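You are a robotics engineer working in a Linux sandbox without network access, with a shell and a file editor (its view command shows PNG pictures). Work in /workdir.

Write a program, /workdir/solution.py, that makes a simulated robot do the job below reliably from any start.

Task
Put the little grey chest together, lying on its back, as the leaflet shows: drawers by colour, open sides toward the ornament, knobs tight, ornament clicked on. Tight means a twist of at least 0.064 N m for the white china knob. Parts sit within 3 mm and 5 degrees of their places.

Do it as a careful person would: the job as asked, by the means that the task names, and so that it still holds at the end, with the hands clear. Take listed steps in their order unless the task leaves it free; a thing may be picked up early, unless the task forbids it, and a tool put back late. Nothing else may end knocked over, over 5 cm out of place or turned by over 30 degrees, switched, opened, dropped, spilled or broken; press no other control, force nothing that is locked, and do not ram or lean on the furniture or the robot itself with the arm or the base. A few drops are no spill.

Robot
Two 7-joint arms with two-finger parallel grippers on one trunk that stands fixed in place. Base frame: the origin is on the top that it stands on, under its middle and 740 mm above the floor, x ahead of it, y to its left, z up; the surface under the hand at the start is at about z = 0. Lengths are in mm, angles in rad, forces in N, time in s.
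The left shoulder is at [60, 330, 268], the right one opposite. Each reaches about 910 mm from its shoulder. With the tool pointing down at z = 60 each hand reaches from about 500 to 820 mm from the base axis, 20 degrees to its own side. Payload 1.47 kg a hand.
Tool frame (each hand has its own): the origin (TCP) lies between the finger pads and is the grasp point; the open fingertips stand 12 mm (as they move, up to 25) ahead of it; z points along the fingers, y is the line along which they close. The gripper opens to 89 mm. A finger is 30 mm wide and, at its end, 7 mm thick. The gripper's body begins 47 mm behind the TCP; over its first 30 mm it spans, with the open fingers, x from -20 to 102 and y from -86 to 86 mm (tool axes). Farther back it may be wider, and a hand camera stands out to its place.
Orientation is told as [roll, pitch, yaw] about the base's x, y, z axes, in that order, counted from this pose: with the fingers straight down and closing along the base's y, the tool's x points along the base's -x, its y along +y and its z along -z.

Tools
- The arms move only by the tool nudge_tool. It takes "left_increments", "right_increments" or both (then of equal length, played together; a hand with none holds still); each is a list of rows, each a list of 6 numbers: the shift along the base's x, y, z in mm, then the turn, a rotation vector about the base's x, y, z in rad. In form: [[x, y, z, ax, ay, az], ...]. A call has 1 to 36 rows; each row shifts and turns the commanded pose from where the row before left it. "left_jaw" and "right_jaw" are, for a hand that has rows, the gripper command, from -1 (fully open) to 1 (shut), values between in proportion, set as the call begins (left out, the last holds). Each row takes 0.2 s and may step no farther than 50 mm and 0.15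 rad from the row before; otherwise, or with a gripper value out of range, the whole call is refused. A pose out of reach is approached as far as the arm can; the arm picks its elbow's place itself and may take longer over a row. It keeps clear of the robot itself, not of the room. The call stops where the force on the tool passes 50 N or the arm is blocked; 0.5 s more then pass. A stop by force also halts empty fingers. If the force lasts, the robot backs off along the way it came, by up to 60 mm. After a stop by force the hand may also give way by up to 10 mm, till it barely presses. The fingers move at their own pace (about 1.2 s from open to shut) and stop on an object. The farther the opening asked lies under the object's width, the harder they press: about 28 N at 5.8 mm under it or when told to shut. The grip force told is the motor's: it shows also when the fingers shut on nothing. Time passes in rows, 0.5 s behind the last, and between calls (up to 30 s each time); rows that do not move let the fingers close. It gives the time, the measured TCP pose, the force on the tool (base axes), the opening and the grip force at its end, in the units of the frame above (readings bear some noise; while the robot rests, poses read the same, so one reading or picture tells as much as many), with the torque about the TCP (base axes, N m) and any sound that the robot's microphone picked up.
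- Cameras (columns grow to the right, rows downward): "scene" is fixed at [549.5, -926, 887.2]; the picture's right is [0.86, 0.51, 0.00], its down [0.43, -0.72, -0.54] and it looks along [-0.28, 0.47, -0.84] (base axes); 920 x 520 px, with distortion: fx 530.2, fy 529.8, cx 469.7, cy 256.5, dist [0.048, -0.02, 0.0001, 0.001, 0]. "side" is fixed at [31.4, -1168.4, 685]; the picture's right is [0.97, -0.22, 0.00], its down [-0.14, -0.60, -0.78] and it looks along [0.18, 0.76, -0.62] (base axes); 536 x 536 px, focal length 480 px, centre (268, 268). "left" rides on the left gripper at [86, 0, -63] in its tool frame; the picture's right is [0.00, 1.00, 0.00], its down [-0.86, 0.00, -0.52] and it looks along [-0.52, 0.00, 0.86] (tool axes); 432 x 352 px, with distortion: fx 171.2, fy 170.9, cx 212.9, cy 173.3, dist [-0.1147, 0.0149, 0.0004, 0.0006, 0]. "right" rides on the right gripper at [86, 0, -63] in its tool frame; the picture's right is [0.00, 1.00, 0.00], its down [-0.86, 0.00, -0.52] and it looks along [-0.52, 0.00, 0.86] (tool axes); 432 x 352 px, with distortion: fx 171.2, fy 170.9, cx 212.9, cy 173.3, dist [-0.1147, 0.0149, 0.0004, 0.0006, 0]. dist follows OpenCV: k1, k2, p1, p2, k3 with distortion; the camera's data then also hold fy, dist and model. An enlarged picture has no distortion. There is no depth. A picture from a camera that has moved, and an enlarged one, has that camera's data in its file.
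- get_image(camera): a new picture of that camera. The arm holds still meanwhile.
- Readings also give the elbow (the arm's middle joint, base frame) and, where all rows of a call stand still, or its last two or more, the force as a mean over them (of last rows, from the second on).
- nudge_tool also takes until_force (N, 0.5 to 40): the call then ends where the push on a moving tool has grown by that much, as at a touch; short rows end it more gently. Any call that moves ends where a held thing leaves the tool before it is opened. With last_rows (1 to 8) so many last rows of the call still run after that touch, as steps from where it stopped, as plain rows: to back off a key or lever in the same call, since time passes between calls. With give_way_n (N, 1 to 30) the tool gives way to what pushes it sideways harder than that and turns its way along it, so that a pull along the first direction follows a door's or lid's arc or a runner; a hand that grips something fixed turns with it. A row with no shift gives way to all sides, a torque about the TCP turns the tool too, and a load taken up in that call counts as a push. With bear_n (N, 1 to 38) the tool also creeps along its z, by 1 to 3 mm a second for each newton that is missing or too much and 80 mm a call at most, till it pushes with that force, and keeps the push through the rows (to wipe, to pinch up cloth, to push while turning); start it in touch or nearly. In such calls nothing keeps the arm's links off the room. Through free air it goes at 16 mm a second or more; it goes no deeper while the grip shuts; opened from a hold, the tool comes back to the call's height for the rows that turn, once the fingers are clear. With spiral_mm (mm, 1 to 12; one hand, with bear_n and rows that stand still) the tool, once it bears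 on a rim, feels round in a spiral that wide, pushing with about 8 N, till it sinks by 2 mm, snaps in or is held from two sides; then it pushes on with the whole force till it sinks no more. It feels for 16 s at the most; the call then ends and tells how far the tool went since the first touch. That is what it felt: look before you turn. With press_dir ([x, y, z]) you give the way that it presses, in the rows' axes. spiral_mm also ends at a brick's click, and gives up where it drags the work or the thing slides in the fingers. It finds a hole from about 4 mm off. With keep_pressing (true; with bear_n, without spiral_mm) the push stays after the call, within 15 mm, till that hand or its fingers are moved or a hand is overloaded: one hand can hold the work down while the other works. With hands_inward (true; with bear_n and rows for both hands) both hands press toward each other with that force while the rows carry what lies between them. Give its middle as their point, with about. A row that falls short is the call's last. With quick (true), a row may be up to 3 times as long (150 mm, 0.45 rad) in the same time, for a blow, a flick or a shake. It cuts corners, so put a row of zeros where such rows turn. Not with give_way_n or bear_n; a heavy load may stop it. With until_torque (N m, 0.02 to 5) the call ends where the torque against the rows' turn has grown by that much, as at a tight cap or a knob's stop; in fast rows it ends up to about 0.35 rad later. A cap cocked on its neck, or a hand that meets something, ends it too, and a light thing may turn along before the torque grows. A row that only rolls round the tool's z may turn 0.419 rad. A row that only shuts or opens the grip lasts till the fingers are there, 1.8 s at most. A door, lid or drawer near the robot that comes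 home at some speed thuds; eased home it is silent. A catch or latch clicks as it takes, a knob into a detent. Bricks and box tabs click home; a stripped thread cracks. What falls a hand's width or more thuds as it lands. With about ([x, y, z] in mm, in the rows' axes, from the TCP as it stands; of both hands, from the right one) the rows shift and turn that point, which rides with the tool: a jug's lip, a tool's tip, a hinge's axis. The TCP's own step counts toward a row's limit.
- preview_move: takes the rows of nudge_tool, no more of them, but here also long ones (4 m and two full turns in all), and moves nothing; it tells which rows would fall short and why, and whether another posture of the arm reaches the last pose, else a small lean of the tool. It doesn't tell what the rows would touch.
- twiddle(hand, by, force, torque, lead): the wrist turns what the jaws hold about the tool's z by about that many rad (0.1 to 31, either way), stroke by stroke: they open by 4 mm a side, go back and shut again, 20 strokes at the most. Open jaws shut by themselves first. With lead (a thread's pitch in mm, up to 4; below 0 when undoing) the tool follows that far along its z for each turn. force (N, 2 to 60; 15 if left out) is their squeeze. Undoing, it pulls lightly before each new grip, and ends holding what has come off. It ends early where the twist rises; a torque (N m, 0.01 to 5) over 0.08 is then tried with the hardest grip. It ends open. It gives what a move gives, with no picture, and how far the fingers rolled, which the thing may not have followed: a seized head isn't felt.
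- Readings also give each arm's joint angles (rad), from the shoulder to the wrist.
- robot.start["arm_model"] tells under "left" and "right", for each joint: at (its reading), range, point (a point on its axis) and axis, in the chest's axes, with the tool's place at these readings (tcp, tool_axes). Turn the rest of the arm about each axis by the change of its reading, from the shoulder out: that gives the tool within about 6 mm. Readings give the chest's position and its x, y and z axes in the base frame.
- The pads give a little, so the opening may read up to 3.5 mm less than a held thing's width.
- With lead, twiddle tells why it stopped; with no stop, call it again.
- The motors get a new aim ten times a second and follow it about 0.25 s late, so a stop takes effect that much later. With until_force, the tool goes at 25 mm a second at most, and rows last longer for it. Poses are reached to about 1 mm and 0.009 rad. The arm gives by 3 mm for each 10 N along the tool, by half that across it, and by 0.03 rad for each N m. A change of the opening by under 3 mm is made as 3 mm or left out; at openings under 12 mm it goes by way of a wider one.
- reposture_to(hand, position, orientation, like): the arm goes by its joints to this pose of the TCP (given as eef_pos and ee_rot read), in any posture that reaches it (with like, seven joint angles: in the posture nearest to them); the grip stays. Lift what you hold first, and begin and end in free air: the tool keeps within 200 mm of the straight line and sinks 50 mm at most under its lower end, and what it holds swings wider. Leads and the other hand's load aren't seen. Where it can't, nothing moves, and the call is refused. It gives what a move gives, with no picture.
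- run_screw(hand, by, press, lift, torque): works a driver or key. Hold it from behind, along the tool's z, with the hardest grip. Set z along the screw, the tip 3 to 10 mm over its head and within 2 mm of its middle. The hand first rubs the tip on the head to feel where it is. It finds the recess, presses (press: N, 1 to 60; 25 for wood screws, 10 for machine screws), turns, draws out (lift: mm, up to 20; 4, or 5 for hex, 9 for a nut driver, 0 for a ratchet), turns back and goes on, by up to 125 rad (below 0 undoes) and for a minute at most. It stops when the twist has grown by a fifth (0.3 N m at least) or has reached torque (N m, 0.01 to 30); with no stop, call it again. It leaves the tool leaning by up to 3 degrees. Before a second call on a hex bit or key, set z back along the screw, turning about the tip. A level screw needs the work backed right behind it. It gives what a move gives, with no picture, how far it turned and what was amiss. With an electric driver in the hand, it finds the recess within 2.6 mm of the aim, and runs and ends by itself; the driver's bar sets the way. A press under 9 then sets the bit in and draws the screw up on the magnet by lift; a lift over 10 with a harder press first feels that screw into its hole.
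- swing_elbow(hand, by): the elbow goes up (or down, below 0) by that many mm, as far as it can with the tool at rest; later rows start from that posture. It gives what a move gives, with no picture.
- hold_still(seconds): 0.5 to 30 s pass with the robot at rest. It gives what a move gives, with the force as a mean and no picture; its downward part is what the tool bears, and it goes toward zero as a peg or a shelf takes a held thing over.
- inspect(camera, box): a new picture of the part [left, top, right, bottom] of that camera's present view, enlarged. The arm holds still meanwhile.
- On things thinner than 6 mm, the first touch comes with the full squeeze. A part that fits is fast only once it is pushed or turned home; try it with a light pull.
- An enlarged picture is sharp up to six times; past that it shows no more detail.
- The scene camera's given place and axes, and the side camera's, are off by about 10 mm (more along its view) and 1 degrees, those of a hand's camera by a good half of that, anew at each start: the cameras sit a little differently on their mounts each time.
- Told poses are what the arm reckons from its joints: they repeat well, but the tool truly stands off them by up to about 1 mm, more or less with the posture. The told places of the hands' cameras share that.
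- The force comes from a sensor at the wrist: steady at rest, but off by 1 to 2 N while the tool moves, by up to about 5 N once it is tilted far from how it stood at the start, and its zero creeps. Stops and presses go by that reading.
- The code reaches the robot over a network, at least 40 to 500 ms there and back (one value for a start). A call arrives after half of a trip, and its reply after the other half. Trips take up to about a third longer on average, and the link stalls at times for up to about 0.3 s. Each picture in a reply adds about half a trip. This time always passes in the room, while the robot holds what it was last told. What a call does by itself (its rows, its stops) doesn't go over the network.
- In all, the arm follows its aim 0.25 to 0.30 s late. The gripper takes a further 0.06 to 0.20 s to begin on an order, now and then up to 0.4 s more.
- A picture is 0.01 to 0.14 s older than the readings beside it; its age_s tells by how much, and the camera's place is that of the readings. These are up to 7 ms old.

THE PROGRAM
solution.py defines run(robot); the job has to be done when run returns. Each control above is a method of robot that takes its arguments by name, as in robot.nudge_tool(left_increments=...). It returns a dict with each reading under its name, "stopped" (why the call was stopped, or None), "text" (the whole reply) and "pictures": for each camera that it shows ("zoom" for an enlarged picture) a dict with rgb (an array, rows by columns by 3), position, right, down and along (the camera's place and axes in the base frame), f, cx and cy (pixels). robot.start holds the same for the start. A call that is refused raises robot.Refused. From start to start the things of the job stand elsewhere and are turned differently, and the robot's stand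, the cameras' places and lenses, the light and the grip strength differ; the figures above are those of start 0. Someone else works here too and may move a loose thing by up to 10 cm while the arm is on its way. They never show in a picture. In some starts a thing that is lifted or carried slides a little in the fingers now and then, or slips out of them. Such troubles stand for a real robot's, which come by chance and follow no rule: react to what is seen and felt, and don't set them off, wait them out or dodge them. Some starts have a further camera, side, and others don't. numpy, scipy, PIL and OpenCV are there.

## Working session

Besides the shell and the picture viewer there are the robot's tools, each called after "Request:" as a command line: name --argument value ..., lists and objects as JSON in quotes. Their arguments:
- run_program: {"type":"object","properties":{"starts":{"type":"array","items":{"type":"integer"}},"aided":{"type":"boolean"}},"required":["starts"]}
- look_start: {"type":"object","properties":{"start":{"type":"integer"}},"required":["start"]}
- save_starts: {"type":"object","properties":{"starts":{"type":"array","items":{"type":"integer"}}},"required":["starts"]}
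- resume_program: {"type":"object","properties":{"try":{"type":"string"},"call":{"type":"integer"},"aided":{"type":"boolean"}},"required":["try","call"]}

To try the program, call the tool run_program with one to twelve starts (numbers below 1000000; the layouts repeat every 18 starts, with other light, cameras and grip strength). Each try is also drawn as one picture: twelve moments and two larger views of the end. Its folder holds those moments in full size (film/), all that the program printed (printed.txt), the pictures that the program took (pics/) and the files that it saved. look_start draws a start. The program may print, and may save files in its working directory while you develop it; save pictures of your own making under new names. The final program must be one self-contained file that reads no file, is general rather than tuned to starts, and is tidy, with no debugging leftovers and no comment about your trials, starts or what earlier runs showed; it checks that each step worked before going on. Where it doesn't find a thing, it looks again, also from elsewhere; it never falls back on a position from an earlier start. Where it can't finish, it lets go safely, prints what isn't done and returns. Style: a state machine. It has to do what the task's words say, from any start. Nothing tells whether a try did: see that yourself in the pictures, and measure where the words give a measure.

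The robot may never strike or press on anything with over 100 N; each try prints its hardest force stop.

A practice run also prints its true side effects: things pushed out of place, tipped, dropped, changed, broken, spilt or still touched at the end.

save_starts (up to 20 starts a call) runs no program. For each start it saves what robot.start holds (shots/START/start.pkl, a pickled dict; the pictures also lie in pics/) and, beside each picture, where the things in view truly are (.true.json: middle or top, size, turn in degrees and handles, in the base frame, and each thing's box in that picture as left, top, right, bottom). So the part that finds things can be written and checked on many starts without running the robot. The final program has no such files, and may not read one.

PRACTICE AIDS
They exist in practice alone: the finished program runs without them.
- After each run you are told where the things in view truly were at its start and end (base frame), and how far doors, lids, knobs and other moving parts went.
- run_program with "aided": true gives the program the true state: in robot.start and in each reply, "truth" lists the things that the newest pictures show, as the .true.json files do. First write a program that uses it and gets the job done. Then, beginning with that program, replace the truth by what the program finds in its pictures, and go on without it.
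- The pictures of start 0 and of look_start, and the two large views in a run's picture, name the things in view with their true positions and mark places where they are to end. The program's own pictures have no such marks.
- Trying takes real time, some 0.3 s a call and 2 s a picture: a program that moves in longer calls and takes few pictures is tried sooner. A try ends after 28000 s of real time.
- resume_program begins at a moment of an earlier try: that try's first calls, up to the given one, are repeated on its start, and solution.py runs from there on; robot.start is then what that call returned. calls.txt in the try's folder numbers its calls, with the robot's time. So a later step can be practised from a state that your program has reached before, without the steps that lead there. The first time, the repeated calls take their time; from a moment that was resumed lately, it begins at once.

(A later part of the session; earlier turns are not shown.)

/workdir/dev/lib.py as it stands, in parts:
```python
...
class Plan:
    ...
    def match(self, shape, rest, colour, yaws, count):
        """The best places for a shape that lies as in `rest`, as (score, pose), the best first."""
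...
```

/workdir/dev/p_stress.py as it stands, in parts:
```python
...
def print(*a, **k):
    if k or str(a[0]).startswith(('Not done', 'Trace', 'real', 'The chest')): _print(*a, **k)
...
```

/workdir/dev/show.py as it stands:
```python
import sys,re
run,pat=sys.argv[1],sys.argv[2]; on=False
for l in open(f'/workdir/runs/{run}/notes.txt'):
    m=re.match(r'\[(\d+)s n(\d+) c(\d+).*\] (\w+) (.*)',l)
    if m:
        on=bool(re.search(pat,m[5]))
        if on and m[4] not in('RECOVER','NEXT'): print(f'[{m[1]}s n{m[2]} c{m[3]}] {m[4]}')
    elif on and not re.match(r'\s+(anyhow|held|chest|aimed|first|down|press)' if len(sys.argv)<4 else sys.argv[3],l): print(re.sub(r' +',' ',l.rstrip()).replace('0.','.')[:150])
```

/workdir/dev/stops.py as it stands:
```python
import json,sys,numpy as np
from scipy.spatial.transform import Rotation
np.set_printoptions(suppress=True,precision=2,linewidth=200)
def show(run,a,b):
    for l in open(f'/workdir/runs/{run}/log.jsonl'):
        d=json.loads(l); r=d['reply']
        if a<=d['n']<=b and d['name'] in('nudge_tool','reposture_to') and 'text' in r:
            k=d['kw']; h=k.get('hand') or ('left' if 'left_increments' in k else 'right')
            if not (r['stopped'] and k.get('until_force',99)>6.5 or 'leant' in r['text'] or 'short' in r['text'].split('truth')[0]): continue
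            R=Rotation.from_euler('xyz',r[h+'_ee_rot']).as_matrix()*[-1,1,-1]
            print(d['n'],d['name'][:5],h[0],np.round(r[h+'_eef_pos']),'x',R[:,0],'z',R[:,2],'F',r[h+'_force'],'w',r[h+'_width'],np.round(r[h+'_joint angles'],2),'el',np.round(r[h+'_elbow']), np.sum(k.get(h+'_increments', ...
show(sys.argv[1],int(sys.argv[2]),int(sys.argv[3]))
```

```bash
cd /workdir; for s in 1 2 4 8 10 11 14 15; do echo "== $s"; python - <<EOF
import re
out=[];cur=None
ab={'PICK':'P','CARRY':'C','AIM':'a','INSERT':'i','CHECK':'c','SET_ASIDE':'S','HAND_OVER':'H','FIND_PART':'F','DRAG':'D','REROUTE':'R','RECOVER':'!','NEXT':'','SURVEY':'','FINISH':'FIN'}
for l in open('runs/025_start$s/notes.txt'):
    m=re.match(r'\[(\d+)s n(\d+) c(\d+).*\] (\w+) (.*)',l)
    if m:
        if m[5]!=cur and m[4]!='NEXT': cur=m[5]; out.append(' | '+cur[:7]+':')
        out.append(ab.get(m[4],m[4]))
    elif 'DROP' in l: out.append('v')
print(''.join(out))
EOF
grep '^!!!' runs/025_start$s/notes.txt | grep -v 'left the fingers' | cut -c5-140 | sort | uniq -c; done
```

```text
== 1
 | : | long di:Pv!F!FPHCaic | right s:Pv!FP!DFPSPCaic | left sh:P!FP!DFP!DFP!DFP!P!DFP!DFPv!FP!DFP!P!DFP!DFP!P!P!P!P!DFPHCaic | green d:Pv!FP!DFP!DFP!DFP!P!P!DFPHCaic | yellow :PCaic | pink dr:Pv!FP!DFPHCaic | purple :Pv!FPSPCaic | blue dr:PCaic | teal dr:P!FPCaic | :FIN
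      1 FIND_PART: the long divider is not in sight
      4 PICK: no hand has room to take the green drawer
      9 PICK: no hand has room to take the left short divider
      1 PICK: no hand has room to take the pink drawer
      1 PICK: no hand has room to take the right short divider
      1 PICK: the left hand fell short: stopped in row 2 (left hand): the force on the tool changed by as much as was asked; the commanded pose 
      1 PICK: the left hand fell short: stopped in row 3 (left hand): the force on the tool changed by as much as was asked; the commanded pose 
      1 PICK: the left hand fell short: stopped in row 4 (left hand): the force on the tool changed by as much as was asked; the commanded pose 
      2 PICK: the left hand fell short: stopped in row 5 (left hand): the force on the tool changed by as much as was asked; the commanded pose 
      1 PICK: the left hand fell short: stopped in row 7 (left hand): the force on the tool changed by as much as was asked; the commanded pose 
      1 PICK: the right hand fell short: stopped in row 6 (right hand): the force on the tool changed by as much as was asked; the commanded pos
      1 PICK: the right hand fell short: stopped in row 9 (right hand): the force on the tool changed by as much as was asked; the commanded pos
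      1 PICK: the teal drawer is not where it was
      1 PICK: what lies there does not look like the left short divider
== 2
 | : | long di:Pv!FPSPCaic | right s:Pv!FP!FP!DFP!FP!FP!DFP!FP!DFP!DFP!DFP!DFP!P!PHCaic | left sh:Pv!FPSPCaic | green d:Pv!FPHCaic | yellow :Pv!FPSPCaic | pink dr:PCaic | purple :Pv!FPCaic | blue dr:Pv!FPCaic | teal dr:Pv!FP!FP!D!FP!D!FP!D!FP!D!FP!D!FP!D!FP!D!FP!D!FP!D!FP!FIN
      9 DRAG: no hand gets at the teal drawer
      6 PICK: no hand has room to take the right short divider
     10 PICK: no hand has room to take the teal drawer
      2 PICK: the fingers closed to 0 mm, not on the right short divider
      1 PICK: the fingers closed to 13 mm, not on the right short divider
      1 PICK: the fingers closed to 29 mm, not on the right short divider
      1 PICK: the left hand fell short: stopped in row 9 (left hand): the force on the tool changed by as much as was asked; the commanded pose 
      1 PICK: the right hand fell short: stopped in row 9 (right hand): the force on the tool changed by as much as was asked; the commanded pos
== 4
 | : | long di:Pv!FPCaic | right s:Pv!FPHCaic | left sh:Pv!FPHCaic | green d:Pv!FPSPSPCaic | yellow :PSPCaic | pink dr:Pv!FPHCaic | purple :Pv!FPCaic | blue dr:PCaic | teal dr:Pv!FPCaic | :FIN
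== 8
 | : | long di:Pv!FP!DFP!DFP!DFP!DFP!DFP!DFP!DFP!DFP!DFP!DFP!DFP!DFP!DFP!DFP!DFP!DFP!DFP!DFP!DFP!FIN
     20 PICK: no hand has room to take the long divider
== 10
 | : | long di:Pv!FP!F!F!F!F!FPHCaic | right s:Pv!FPCaic | left sh:P!FPv!FP!P!FP!DFP!P!FP!FP!FP!FP!FP!FP!FP!FP!FP!FP!FP!FP!DFP!DFP!FIN
      4 FIND_PART: the long divider is not in sight
      3 PICK: no hand has room to take the left short divider
     10 PICK: the fingers closed to 0 mm, not on the left short divider
      1 PICK: the fingers closed to 1 mm, not on the left short divider
      1 PICK: the fingers closed to 16 mm, not on the left short divider
      1 PICK: the fingers closed to 24 mm, not on the left short divider
      1 PICK: the fingers closed to 8 mm, not on the left short divider
      2 PICK: the right arm cannot go down from this posture
      1 PICK: what lies there does not look like the left short divider
== 11
 | : | long di:Pv!FPSPCaic | right s:Pv!FP!FP!DFP!FPHCaic | left sh:Pv!FP!DFPHCaic | green d:PCaic | yellow :PCaic | pink dr:PCaic | purple :Pv!FPCaic | blue dr:Pv!FPSPCaic | teal dr:Pv!FPS!RSPCaic | :FIN
      1 PICK: no hand has room to take the left short divider
      1 PICK: no hand has room to take the right short divider
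      1 PICK: the fingers closed to 0 mm, not on the right short divider
      1 SET_ASIDE: the left arm cannot go down from this posture
== 14
 | : | long di:Pv!F!FPCaic | right s:P!FPv!FP!DFP!FPHCaic | left sh:Pv!FPCaiaic | green d:Pv!FP!DFPHCaic | yellow :P!P!P!Pv!FPSPCaic | pink dr:Pv!FPHCaic | purple :Pv!FPHCaic | blue dr:PSPCaic | teal dr:Pv!FPSPCaic | :FIN
      1 FIND_PART: the long divider is not in sight
      1 PICK: no hand has room to take the green drawer
      1 PICK: no hand has room to take the right short divider
      1 PICK: the left hand fell short: stopped in row 8 (left hand): the force on the tool changed by as much as was asked; the commanded pose 
      2 PICK: the yellow drawer lies otherwise than it did
      1 PICK: what lies there does not look like the right short divider
== 15
 | : | long di:Pv!FPCaic | right s:Pv!FPCaic | left sh:Pv!FPCaic | green d:PCaic | yellow :P!Pv!FPSPCaic | pink dr:Pv!FPSPCaic | purple :PCaic | blue dr:Pv!FPCaic | teal dr:PCaic | :FIN
      1 PICK: the yellow drawer lies otherwise than it did
```

```bash
cd /workdir && cat dev/pics.py; python dev/show.py 025_start8 'long' | head -60
```

```text
"""pics.py RUN n0 n1 [kind]: tiles the pictures taken between two calls."""
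import sys; sys.path.insert(0,'/workdir/dev')
from util import *
run,a,b=sys.argv[1],int(sys.argv[2]),int(sys.argv[3])
es=load('/workdir/runs/'+run,lambda e:a<=e['n']<=b)
if len(sys.argv)>4: es=[e for e in es if e['kind'] in sys.argv[4].split(',')]
ims=[]
for e in es[:12]:
    im=cv2.resize(np.asarray(e['pic']['rgb']).astype(np.uint8),(400,326)); cv2.putText(im,str(e['n']),(4,20),0,.7,(255,255,0),2); ims.append(im)
while len(ims)%4: ims.append(np.zeros_like(ims[0]))
cv2.imwrite('/workdir/v/a.png',np.vstack([np.hstack(ims[i:i+4]) for i in range(0,len(ims),4)])[...,::-1]); print(len(es))
[118s n50 c50] PICK
 errand right [-.32 -.33 -. 2.34 . 1.13 -2.48] 21 28 False [ 415. -449. 8.]
 seen 1.0 124 [-.129 .859 . . . -.001]
 close 1.0 446 [ .326 -.049 .058 . -.002 .001]
 grip 5.9 [-.34 .24 .74] [ .5 -.2 .1]
 DROP long divider 122
!!! PICK: the long divider left the fingers
[187s n70 c70] FIND_PART
 find long divider [(.65, .68, 116, [.0, 1.0, .0]), (.49, .68, 116, [.0, -1.0, .0]), (.45, .39, 111, [.0, .0, 1.0]), (.45, .48, 110, [.0, .0, 1.0])]
 examined True 6 4 [ 433. -44. 3.] [ 436.7 -437.7 22. ] [-.02 .84 -.54]
 neighbour right short divider .9 [-.31 -.26 . . . . ]
 neighbour left short divider .91 [-.39 -.46 . . . . ]
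 neighbour blue drawer's knob .79 [-.19 .34 . . . -.03]
[222s n87 c87] PICK
!!! PICK: no hand has room to take the long divider
[222s n87 c87] DRAG
 drag 5 right [ 438. -437. 65.] [ 22. -33. .]
[263s n96 c96] FIND_PART
 find long divider [(.66, .7, 110, [.0, 1.0, .0]), (.5, .7, 110, [.0, -1.0, .0]), (.45, .54, 114, [.0, .0, 1.0]), (.45, .41, 113, [.0, .0, 1.0])]
 examined True 6 4 [ 434. -446. 3.] [ 437.7 -443.3 21.5] [ .02 -.85 -.53]
 neighbour right short divider .89 [-1.58 -2.34 . . . -.03]
 neighbour left short divider .92 [-1.05 -3.15 . . . -.02]
 neighbour blue drawer's knob .79 [ .11 .51 . . . -.02]
[300s n114 c114] PICK
!!! PICK: no hand has room to take the long divider
[300s n114 c114] DRAG
 drag 4 right [ 439. -442. 65.] [-21. 34. .]
[338s n123 c123] FIND_PART
 find long divider [(.64, .64, 114, [.0, 1.0, .0]), (.51, .64, 115, [.0, -1.0, .0]), (.44, .53, 117, [.0, .0, 1.0]), (.43, .4, 113, [.0, .0, 1.0])]
 examined True 6 4 [ 428. -432. 3.] [ 429.7 -43.2 2. ] [-. .83 -.55]
 neighbour right short divider .86 [-1.69 -.58 . . . .01]
 neighbour left short divider .92 [-1.74 -.23 . . . .01]
 neighbour blue drawer's knob .82 [ .14 -.11 . . . .01]
[374s n141 c141] PICK
!!! PICK: no hand has room to take the long divider
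[374s n141 c141] DRAG
 drag 4 right [ 431. -429. 63.] [39. -9. .]
[417s n150 c150] FIND_PART
 find long divider [(.65, .68, 108, [.0, 1.0, .0]), (.51, .67, 108, [.0, -1.0, .0]), (.43, .42, 117, [.0, .0, 1.0]), (.43, .49, 113, [.0, .0, 1.0])]
 examined True 6 4 [ 429. -432. 3.] [ 43. -43.3 2. ] [-. .84 -.55]
 neighbour right short divider .88 [ .05 .1 . . . -. ]
 neighbour left short divider .9 [.12 .04 . . . . ]
 neighbour blue drawer's knob .85 [ .06 -.21 . . . -.03]
[454s n168 c168] PICK
!!! PICK: no hand has room to take the long divider
[454s n168 c168] DRAG
 drag 4 right [ 431. -429. 63.] [39. -9. .]
[494s n177 c177] FIND_PART
 find long divider [(.65, .68, 109, [.0, 1.0, .0]), (.51, .66, 109, [.0, -1.0, .0]), (.43, .47, 113, [.0, .0, 1.0]), (.43, .43, 114, [.0, .0, 1.0])]
 examined True 6 4 [ 429. -432. 3.] [ 43.4 -43.3 19.6] [-. .84 -.55]
 neighbour right short divider .87 [-.12 -.24 . . . -. ]
 neighbour left short divider .89 [-.19 -.11 . . . -. ]
 neighbour blue drawer's knob .83 [-.13 .19 . . . .01]
[531s n195 c195] PICK
!!! PICK: no hand has room to take the long divider
[531s n195 c195] DRAG
 drag 4 right [ 432. -429. 63.] [ 9. 39. .]
[569s n204 c204] FIND_PART
 find long divider [(.65, .7, 108, [.0, 1.0, .0]), (.5, .71, 108, [.0, -1.0, .0]), (.43, .45, 117, [.0, .0, 1.0]), (.43, .44, 113, [.0, .0, 1.0])]
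 examined True 6 4 [ 429. -432. 3.] [ 43.6 -43.2 19.8] [ . -.84 -.54]Exception ignored on flushing sys.stdout:
BrokenPipeError: [Errno 32] Broken pipe
```

```bash
cd /workdir && python dev/pics.py 025_start8 70 87 zoom && cp v/a.png /tmp/a1.png; python dev/show.py 025_start10 'left short' | head -90 | grep -v neighbour
```

```text
4
[1019s n426 c426] PICK
 errand right [ .44 -.53 -. 2.49 . 1.17 2.11] 28 28 False [ 35. -195. 8.]
 seen .63 65 [-.516 -2.446 . . . .001]
 find left short divider [(.77, .61, 66, [.0, .0, 1.0])]
 close .63 207 [ .18 2.448 .133 . -.002 .005]
!!! PICK: what lies there does not look like the left short divider
[1030s n435 c435] FIND_PART
 find left short divider [(.69, .62, 65, [.0, .0, 1.0]), (.67, .85, 70, [.0, .0, 1.0]), (.45, .74, 30, [.0, 1.0, .0]), (.44, .74, 30, [.0, -1.0, .0])]
 examined True 6 4 [ 349. -201. 41.] [ 345. -198.9 41.2] [-. .12 .99]
[1061s n453 c453] PICK
 errand right [ .54 -.4 -.15 2.38 . 1.27 2.08] 28 28 False [ 341. -199. 8.]
 seen .86 59 [-.473 -.109 . -. -. .001]
 close .88 208 [ .032 -.202 .992 . -.002 -.001]
 grip 5.9 [ .04 -.28 -.41] [ .4 .9 -.7]
 DROP left short divider 85
!!! PICK: the left short divider left the fingers
[1095s n467 c467] FIND_PART
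 find left short divider [(.67, .76, 83, [.0, 1.0, .0]), (.58, .76, 83, [.0, -1.0, .0]), (.45, .37, 87, [.0, .0, 1.0]), (.42, .42, 85, [.0, .0, 1.0])]
 examined True 6 4 [ 318. -137. 3.] [ 316.7 -135.5 18.5] [-. .88 .48]
[1127s n485 c485] PICK
 errand right [ .49 -1.06 .53 2.81 . 1.12 2.76] 1 28 False [ 29. -125. 3.]
!!! PICK: the right arm cannot go down from this posture
[1140s n488 c488] PICK
 errand right [-.46 -1. .93 2.4 -2.65 -1.07 -1.02] -3 15 False [ 29. -125. 3.]
 seen .85 75 [ 1.046 .022 . -. . .005]
 close .95 340 [-.302 .646 -.251 .009 . -.002]
 grip .0 [ .65 -.4 -.15] [ . -.3 .7]
!!! PICK: the fingers closed to 0 mm, not on the left short divider
[1164s n500 c500] FIND_PART
 find left short divider [(.64, .77, 78, [.0, 1.0, .0]), (.54, .77, 78, [.0, -1.0, .0]), (.45, .52, 82, [.0, .0, 1.0]), (.45, .54, 82, [.0, .0, 1.0])]
 examined True 6 4 [ 324. -136. 3.] [ 322.4 -135. 18.5] [. .87 .49]
[1196s n520 c520] PICK
!!! PICK: no hand has room to take the left short divider
[1196s n520 c520] DRAG
 drag 7 left [ 321. -135. 62.] [ -5. -4. .]
[1243s n535 c535] FIND_PART
 find left short divider [(.69, .85, 69, [.0, 1.0, .0]), (.59, .85, 69, [.0, -1.0, .0]), (.5, .44, 77, [.0, .0, 1.0]), (.46, .51, 72, [.0, .0, 1.0])]
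 examined True 6 4 [ 319. -176. 3.] [ 316.9 -174.2 16.6] [. .9 .43]
[1283s n558 c558] PICK
 errand right [ .49 -.91 .46 2.77 . .96 2.54] 23 28 False [ 287. -17. 2.]
!!! PICK: the right arm cannot go down from this posture
[1299s n561 c561] PICK
 errand left [ 1.89 .29 -.61 1.79 -.3 .96 2.91] 20 28 False [ 287. -17. 2.]
 seen .93 85 [ .82 1.913 . . -. .001]
 close .96 297 [ .127 -.1 .048 -.002 . .001]
 grip 16.4 [-3.32 2.76 -6.92] [-.1 .3 -.5]
!!! PICK: the fingers closed to 16 mm, not on the left short divider
[1332s n576 c576] FIND_PART
 find left short divider [(.67, .83, 68, [.0, 1.0, .0]), (.56, .83, 68, [.0, -1.0, .0]), (.49, .49, 75, [.0, .0, 1.0]), (.45, .5, 61, [.0, .0, 1.0])]
 examined True 6 4 [ 323. -18. 3.] [ 32.8 -177.9 17.1] [ . -.9 .43]
[1375s n600 c600] PICK
 errand left [ 1.84 .31 -.57 1.76 -.3 .97 -.23] 20 28 False [ 291. -174. 3.]
 seen .86 71 [ .803 1.28 . -. . .002]
 close .94 327 [-.4 .682 -.933 .003 -.004 .001]
 grip 8.5 [ .69 -.81 -3.88] [ .3 .5 -2.3]
!!! PICK: the fingers closed to 8 mm, not on the left short divider
[1423s n617 c617] FIND_PART
 find left short divider [(.67, .87, 65, [.0, 1.0, .0]), (.56, .88, 65, [.0, -1.0, .0]), (.47, .38, 68, [.0, .0, 1.0]), (.43, .52, 61, [.0, .0, 1.0])]
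 examined True 6 4 [ 328. -181. 3.] [ 326.1 -178.9 16.5] [-. .9 .43]
[1466s n641 c641] PICK
 errand left [ 1.8 .32 -.54 1.74 -.3 .98 2.91] 20 28 False [ 296. -176. 2.]
 seen .94 83 [1.172 1.853 . . . .003]
 close .96 286 [ .133 -.134 .121 -. -. -.002]
 grip .0 [-1.12 3.32 -3.42] [1. .5 4. ]
!!! PICK: the fingers closed to 0 mm, not on the left short divider
[1512s n657 c657] FIND_PART
 find left short divider [(.67, .9, 59, [.0, 1.0, .0]), (.56, .9, 59, [.0, -1.0, .0]), (.46, .48, 68, [.0, .0, 1.0]), (.44, .49, 61, [.0, .0, 1.0])]
 examined True 6 4 [ 335. -183. 3.] [ 332.8 -181.4 16.5] [-. .9 .43]
[1555s n681 c681] PICK
 errand left [ 1.76 .33 -.51 1.72 -.3 .98 2.91] 20 28 False [ 303. -179. 2.]
 seen .94 80 [ .855 1.721 . -. . . ]
 close .96 266 [ .196 -.212 -.031 .001 . -.001]
```

View /workdir/v/a.png

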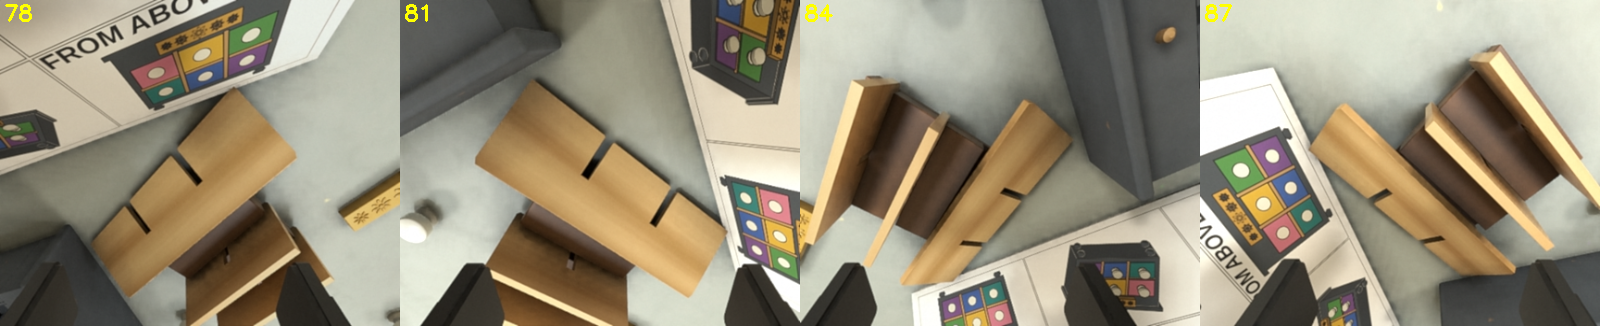

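```bash
cd /workdir && cat > dev/t46.py <<'EOF'
import re,sys,glob,numpy as np
for f in sorted(glob.glob(f'/workdir/runs/{sys.argv[1]}*/notes.txt')):
    last=None;d=None;name=''
    for l in open(f):
        m=re.match(r'\[.* n(\d+) .*\] (\w+) (.*)',l)
        if m: name=m[3]; n=m[1]
        A=[np.array(x.split(),float) for x in re.findall(r'\[([-\d. e]+)\]',l)] if l.startswith(('   examined True','   drag')) else None
        if l.startswith('   drag'): d=(A[1],n,l.split()[2])
        if l.startswith('   examined True'):
            if d is not None: print(f[14:-10][4:],d[1],d[2][0],name[:7],'at',last[0].round(),'tilt',last[1],'want',d[0][:2],'got',(A[1]-last[0]).round()[:2],'along %.0f'%((A[1]-last[0])@d[0]/40)); d=None
            last=A[1:]
EOF
python dev/t46.py 025 | grep -v "start8 [2-9]..\? " | cut -c1-150; python dev/pics.py 025_start10 467 576 zoom
```

```text
start1 311 l right s at [399. -18.  42.] tilt [-0.  0.  1.] want [-36.  18.] got [-6.  4.] along 7
start1 451 r left sh at [458.  10.  21.] tilt [-0.    0.84 -0.55] want [-12.  38.] got [-7. 38.] along 38
start1 493 l left sh at [450.  48.  18.] tilt [ 0.   -0.87 -0.48] want [ 18. -36.] got [  9. -24.] along 26
start1 528 l left sh at [460.  24.  18.] tilt [-0.    0.89 -0.46] want [17. 36.] got [-0.  0.] along 0
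start1 572 l left sh at [460.  24.  18.] tilt [-0.    0.89 -0.46] want [-13.  38.] got [-11.  39.] along 41
start1 610 l left sh at [448.  62.  17.] tilt [-0.01  0.9  -0.43] want [ 37. -15.] got [10. -2.] along 10
start1 686 l left sh at [472.  12.  15.] tilt [-0.   -0.92 -0.38] want [17. 36.] got [-0.  1.] along 0
start1 732 l left sh at [472.  13.  16.] tilt [ 0.    0.93 -0.38] want [ 36. -17.] got [10. -4.] along 11
start1 770 l left sh at [482.   9.   3.] tilt [0. 1. 0.] want [ 14. -38.] got [  8. -32.] along 33
start1 875 l left sh at [490. -23.   3.] tilt [0. 1. 0.] want [-17. -36.] got [ -8. -31.] along 31
start1 1013 l green d at [387. 481.  28.] tilt [-1.  0.  0.] want [26. 31.] got [24. 29.] along 38
start1 1039 l green d at [412. 510.  28.] tilt [-1.  0.  0.] want [26. 31.] got [21. 23.] along 32
start1 1065 l green d at [433. 533.  28.] tilt [-1.  0.  0.] want [26. 31.] got [23. 27.] along 36
start1 1110 l green d at [456. 560.  28.] tilt [-1.  0.  0.] want [ 31. -26.] got [ 30. -26.] along 41
start1 1252 l pink dr at [410. 378.  24.] tilt [0. 1. 0.] want [ 35. -19.] got [ 26. -13.] along 29
start10 520 l left sh at [ 322. -135.   18.] tilt [0.   0.87 0.49] want [ -5. -40.] got [ -6. -39.] along 40
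start10 1034 l left sh at [ 358. -187.   16.] tilt [0.   0.9  0.43] want [-40.   4.] got [-0. -0.] along 0
start10 1072 l left sh at [ 358. -188.   16.] tilt [0.01 0.9  0.44] want [-40.   3.] got [-1. -1.] along 1
start11 213 l right s at [ 360. -159.    3.] tilt [0. 1. 0.] want [-30.  27.] got [-28.  25.] along 38
start11 377 l left sh at [328. -91.  34.] tilt [ 0.    0.01 -1.  ] want [-27. -29.] got [-41. -19.] along 42
start14 273 l right s at [283.  36.  20.] tilt [-0.12  0.93  0.34] want [-35. -20.] got [-17.  -1.] along 16
start14 525 l green d at [293. 438.  28.] tilt [-1.  0.  0.] want [22. 33.] got [19. 29.] along 35
start2 235 l right s at [360.  33.  19.] tilt [-0.   -0.87  0.49] want [20. 34.] got [15. 33.] along 35
start2 345 l right s at [452. -23.  42.] tilt [ 0.01 -0.05 -1.  ] want [ 38. -12.] got [-57.  84.] along -79
start2 416 l right s at [409.  57.  18.] tilt [0.   0.88 0.47] want [-18.  36.] got [-10.  12.] along 15
start2 443 l right s at [399.  69.   3.] tilt [ 0. -1.  0.] want [16. 36.] got [15. 32.] along 35
start2 470 l right s at [414. 101.   3.] tilt [0. 1. 0.] want [ 37. -16.] got [ 27. -11.] along 29
start2 497 l right s at [441.  90.   3.] tilt [0. 1. 0.] want [38. 13.] got [33. 10.] along 35
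start8 114 r long di at [ 438. -443.   22.] tilt [ 0.02 -0.85 -0.53] want [-21.  34.] got [-8. 13.] along 15
start8 141 r long di at [ 430. -430.   20.] tilt [-0.    0.83 -0.55] want [39. -9.] got [ 0. -0.] along 0
start8 168 r long di at [ 430. -430.   20.] tilt [-0.    0.84 -0.55] want [39. -9.] got [0. 0.] along 0
start8 195 r long di at [ 430. -430.   20.] tilt [-0.    0.84 -0.55] want [ 9. 39.] got [0. 0.] along 0
14
```

View /workdir/v/a.png

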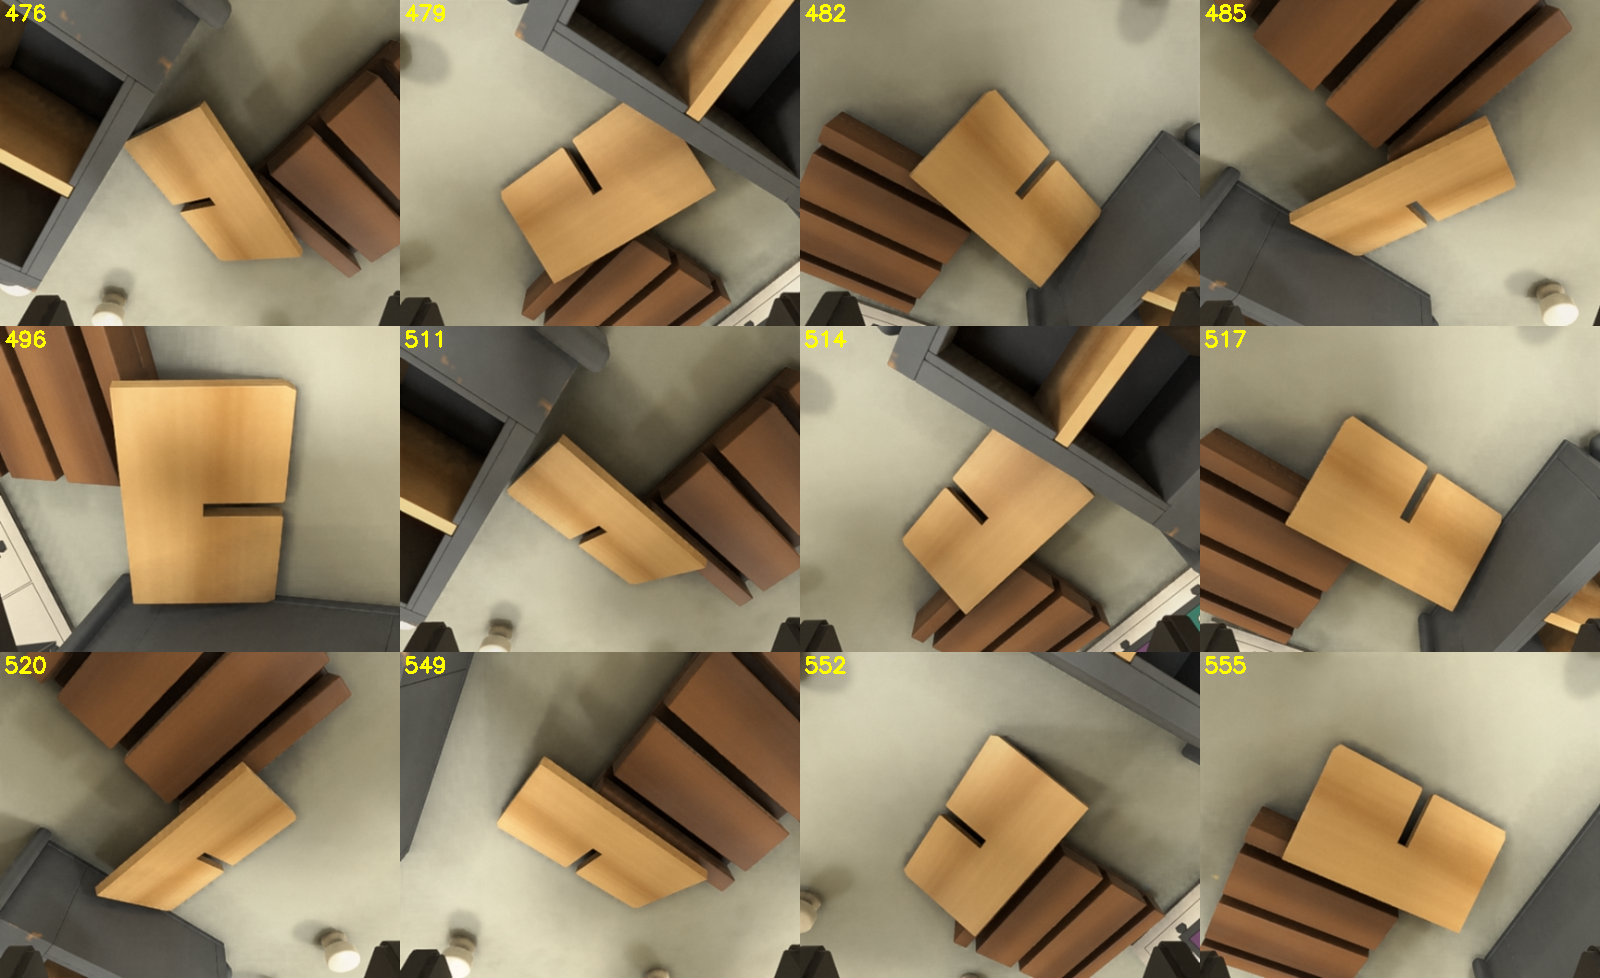

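```bash
cd /workdir && for s in 1 2 14; do echo == $s; grep -B7 "fell short" runs/025_start$s/notes.txt | grep -E "PICK [a-z]|errand|close|examined" | cut -c1-140 | sed 's/  */ /g'; done; for s in 1 10 14; do python dev/show.py 025_start$s 'long' | sed -n '6,22p' | cut -c1-170; done
```

```text
== 1
 examined True 6 4 [432. 15. 41.] [459.6 23.7 18. ] [-0. 0.89 -0.46]
[1324s n564 c564 r1392] PICK left short divider
 errand left [0.37 0.38 0.01 1.51 0.3 1.62 2.24] -20 28 False [432. 14. 33.]
 close 0.93 335 [ 0.867 -0.059 -0.032 0.001 -0.001 0.001]
 examined True 6 4 [469. 12. 3.] [471.9 12.9 15.6] [ 0. 0.93 -0.38]
[1706s n722 c722 r1709] PICK left short divider
 errand left [ 0.51 0.34 -0.11 1.55 0.3 1.54 2.27] -8 28 False [443. 2. 28.]
 close 0.91 337 [ 0.932 -0.428 -0.082 -0.004 -0.004 0. ]
 examined True 6 4 [491. -23. 3.] [490.4 -23. 3. ] [0. 1. 0.]
[1920s n811 c811 r1874] PICK left short divider
 errand left [0.73 0.43 0. 1.44 0. 1.27 2.65] -10 28 False [459. -34. 3.]
 close 0.96 219 [ 0.292 -0.072 0.619 -0.001 -0.001 -0. ]
[1956s n825 c825 r1894] PICK left short divider
 errand right [ 0.54 0.16 0. 1.81 0. 1.17 -1.38] -11 28 False [461. -33. 3.]
 close 0.98 207 [ 0.245 0.092 0.946 -0.002 -0.001 -0.001]
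[1991s n841 c841 r1912] PICK left short divider
 errand left [ 0.72 0.43 0. 1.44 0. 1.27 -0.5 ] -37 28 False [460. -33. 3.]
 close 0.94 284 [-0.608 0.445 1.023 0.004 0.003 -0.002]
[2026s n858 c858 r1933] PICK left short divider
 errand right [ 0.54 0.16 -0. 1.82 0. 1.17 1.76] -37 28 False [460. -34. 3.]
 close 0.93 277 [-0.44 0.243 1.136 0.004 0.003 -0.001]
[2551s n1092 c1092 r2402] PICK green drawer
 errand left [-0.55 0.03 -0.01 1.97 0. 1.14 -2.5 ] -33 28 False [444. 527. 28.]
 close 0.97 264 [-0.114 0.463 0.238 0.003 -0.002 -0.001]
[2578s n1100 c1100 r2419] PICK green drawer
 errand left [-0.57 0.03 0. 1.98 0. 1.14 0.64] -48 28 True [443. 527. 28.]
 close 0.8 264 [ 0.338 -0.053 0.874 -0.001 0.001 0.004]
== 2
 examined True 6 4 [474. 101. 3.] [474.1 100.5 3. ] [0. 1. 0.]
[1108s n524 c524 r1180] PICK right short divider
 errand left [ 0.42 0. -0.01 2. 0. 1.14 -1.6 ] -1 28 False [444. 115. 3.]
 close 0.96 300 [-0.275 0.219 0.897 0.005 -0.001 0.002]
[1130s n533 c533 r1197] PICK right short divider
 errand right [0.83 0.61 0. 1.15 0. 1.38 2.84] -1 28 False [444. 114. 3.]
 close 0.97 291 [-0.2 0.204 0.717 0.003 -0.001 0.001]
== 14
[1348s n598 c597 r1312] PICK yellow drawer
 errand left [ 0.78 -0.7 -0.78 2.42 2.65 -1.29 -2.62] 15 28 False [219. 416. 0.]
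 close 0.99 279 [-0.347 -0.593 0.068 -0. 0.003 0.004]
 DROP long divider 148
!!! PICK: the long divider left the fingers
[164s n68 c68] FIND_PART
 find long divider [(.53, .35, 101, [.0, .0, 1.0]), (.52, .35, 93, [.0, .0, 1.0]), (.46, .4, 102, [.0, .0, 1.0])]
 examined False 6 4 [378. 51. 33.] False False
 find long divider [(.49, .44, 115, [.0, .0, 1.0]), (.49, .44, 115, [.0, .0, 1.0])]
 examined False 6 4 [417. 6. 33.] False False
 find long divider [(.47, .5, 107, [.0, .0, 1.0])]
 find long divider [(.56, .36, 153, [.0, .0, 1.0]), (.5, .3, 137, [.0, .0, 1.0]), (.43, .23, 108, [.0, .0, 1.0])]
 examined False 8 5 [355. 41. 41.] False False
 find long divider [(.45, .38, 152, [.0, .0, 1.0])]
 find long divider [(.44, .46, 172, [.0, .0, 1.0]), (.42, .49, 167, [.0, .0, 1.0])]
 find long divider [(.54, .35, 153, [.0, .0, 1.0]), (.49, .33, 132, [.0, .0, 1.0])]
 find long divider [(.43, .38, 172, [.0, .0, 1.0]), (.41, .28, 113, [.0, .0, 1.0])]
 find long divider [(.43, .44, 172, [.0, .0, 1.0])]
!!! FIND_PART: the long divider is not in sight
[385s n156 c156] FIND_PART
 DROP long divider 94
!!! PICK: the long divider left the fingers
[165s n70 c70] FIND_PART
 find long divider [(.5, .46, 86, [.0, .0, 1.0]), (.5, .41, 89, [.0, .0, 1.0]), (.41, .5, 121, [.0, .0, 1.0])]
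 examined True 6 4 [ 356. -168. 41.] [ 335.4 -159.6 81.4] [.27 .04 .96]
 neighbour right short divider .86 [ .41 .02 . . . -. ]
 neighbour left short divider .85 [-.16 -.22 . . . -. ]
[197s n88 c88] PICK
 errand right [ .74 -.71 -.39 2.62 . 1.09 -1.03] 26 28 False [ 335. -151. 5.]
 seen 1.0 140 [-.025 -.038 . . -. .004]
 close .96 503 [ .674 .271 .191 -. -.002 . ]
 grip 5.9 [.57 .5 . ] [.1 .4 .1]
!!! PICK: the long divider left the fingers
[229s n99 c99] FIND_PART
 find long divider [(.45, .31, 85, [.0, .0, 1.0])]
 examined False 6 4 [ 396. -162. 33.] False False
!!! FIND_PART: the long divider is not in sight
 DROP long divider 126
!!! PICK: the long divider left the fingers
[175s n69 c69] FIND_PART
 find long divider [(.58, .39, 114, [.0, .0, 1.0]), (.56, .37, 119, [.0, .0, 1.0])]
 examined False 6 6 [403. 45. 33.] False False
 find long divider [(.46, .41, 168, [.0, .0, 1.0]), (.44, .42, 181, [.0, .0, 1.0])]
 find long divider [(.43, .42, 168, [.0, .0, 1.0]), (.42, .45, 181, [.0, .0, 1.0])]
!!! FIND_PART: the long divider is not in sight
[312s n125 c125] FIND_PART
 find long divider [(.58, .4, 108, [.0, .0, 1.0]), (.56, .48, 118, [.0, .0, 1.0])]
 examined True 6 5 [408. 4. 41.] [381.1 3.3 73.1] [ .27 -.68 .68]
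 neighbour right short divider .63 [-1.57 .01 . . . -. ]
 neighbour left short divider .91 [-.37 .72 . . . . ]
 neighbour purple drawer's knob .79 [-.33 1.52 . . . -.01]
[377s n152 c152] PICK
 errand right [ .61 -.72 .35 2.96 -.3 .1 2.59] 8 28 False [401. 44. 51.]
 seen .98 88 [ 1.433 .486 . . -. .009]
```

```bash
cd /workdir && python dev/stops.py 025_start1 800 880 | cut -c1-230; python dev/stops.py 025_start1 1090 1110| cut -c1-230;  python dev/stops.py 025_start2 520 545| cut -c1-230; python dev/stops.py 025_start14 598 612| cut -c1-230; python dev/show.py 025_start10 long | grep -E "FIND_PART|examined|PICK" | cut -c1-120; python dev/pics.py 025_start10 99 125
```

```text
1100 nudge l [467. 586.  90.] x [-0.36 -0.93 -0.  ] z [-0.01  0.01 -1.  ] F [0.0, -1.4, 3.7] w 65.1 [-0.41  0.24 -0.15  2.18  0.04  0.73 -2.52] el [166. 385. 540.] [ -0.   0. -53.] row 5 (left hand): F changed by as much as was as
1110 nudge l [468. 585.  90.] x [0.36 0.93 0.  ] z [-0.  0. -1.] F [0.6, -0.9, 1.7] w 65.1 [-0.36  0.24 -0.2   2.18  0.07  0.73  0.6 ] el [168. 382. 541.] [  1.  -0. -53.] row 5 (left hand): F changed by as much as was asked; the 
[115s n55 c55] PICK
!!! PICK: the long divider left the fingers
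[165s n70 c70] FIND_PART
 examined True 6 4 [ 356. -168. 41.] [ 335.4 -159.6 81.4] [.27 .04 .96]
[197s n88 c88] PICK
!!! PICK: the long divider left the fingers
[229s n99 c99] FIND_PART
 examined False 6 4 [ 396. -162. 33.] False False
!!! FIND_PART: the long divider is not in sight
[336s n143 c143] FIND_PART
 examined False 6 4 [ 396. -163. 33.] False False
!!! FIND_PART: the long divider is not in sight
[460s n189 c189] FIND_PART
 examined False 6 4 [ 392. -167. 33.] False False
!!! FIND_PART: the long divider is not in sight
[580s n235 c235] FIND_PART
 examined False 6 4 [ 397. -164. 33.] False False
!!! FIND_PART: the long divider is not in sight
[704s n281 c281] FIND_PART
 examined False 6 4 [ 392. -166. 33.] False False
 examined True 6 4 [ 351. -161. 33.] [ 326.1 -163.4 56.4] [.39 .74 .55]
[786s n314 c314] PICK
11
```

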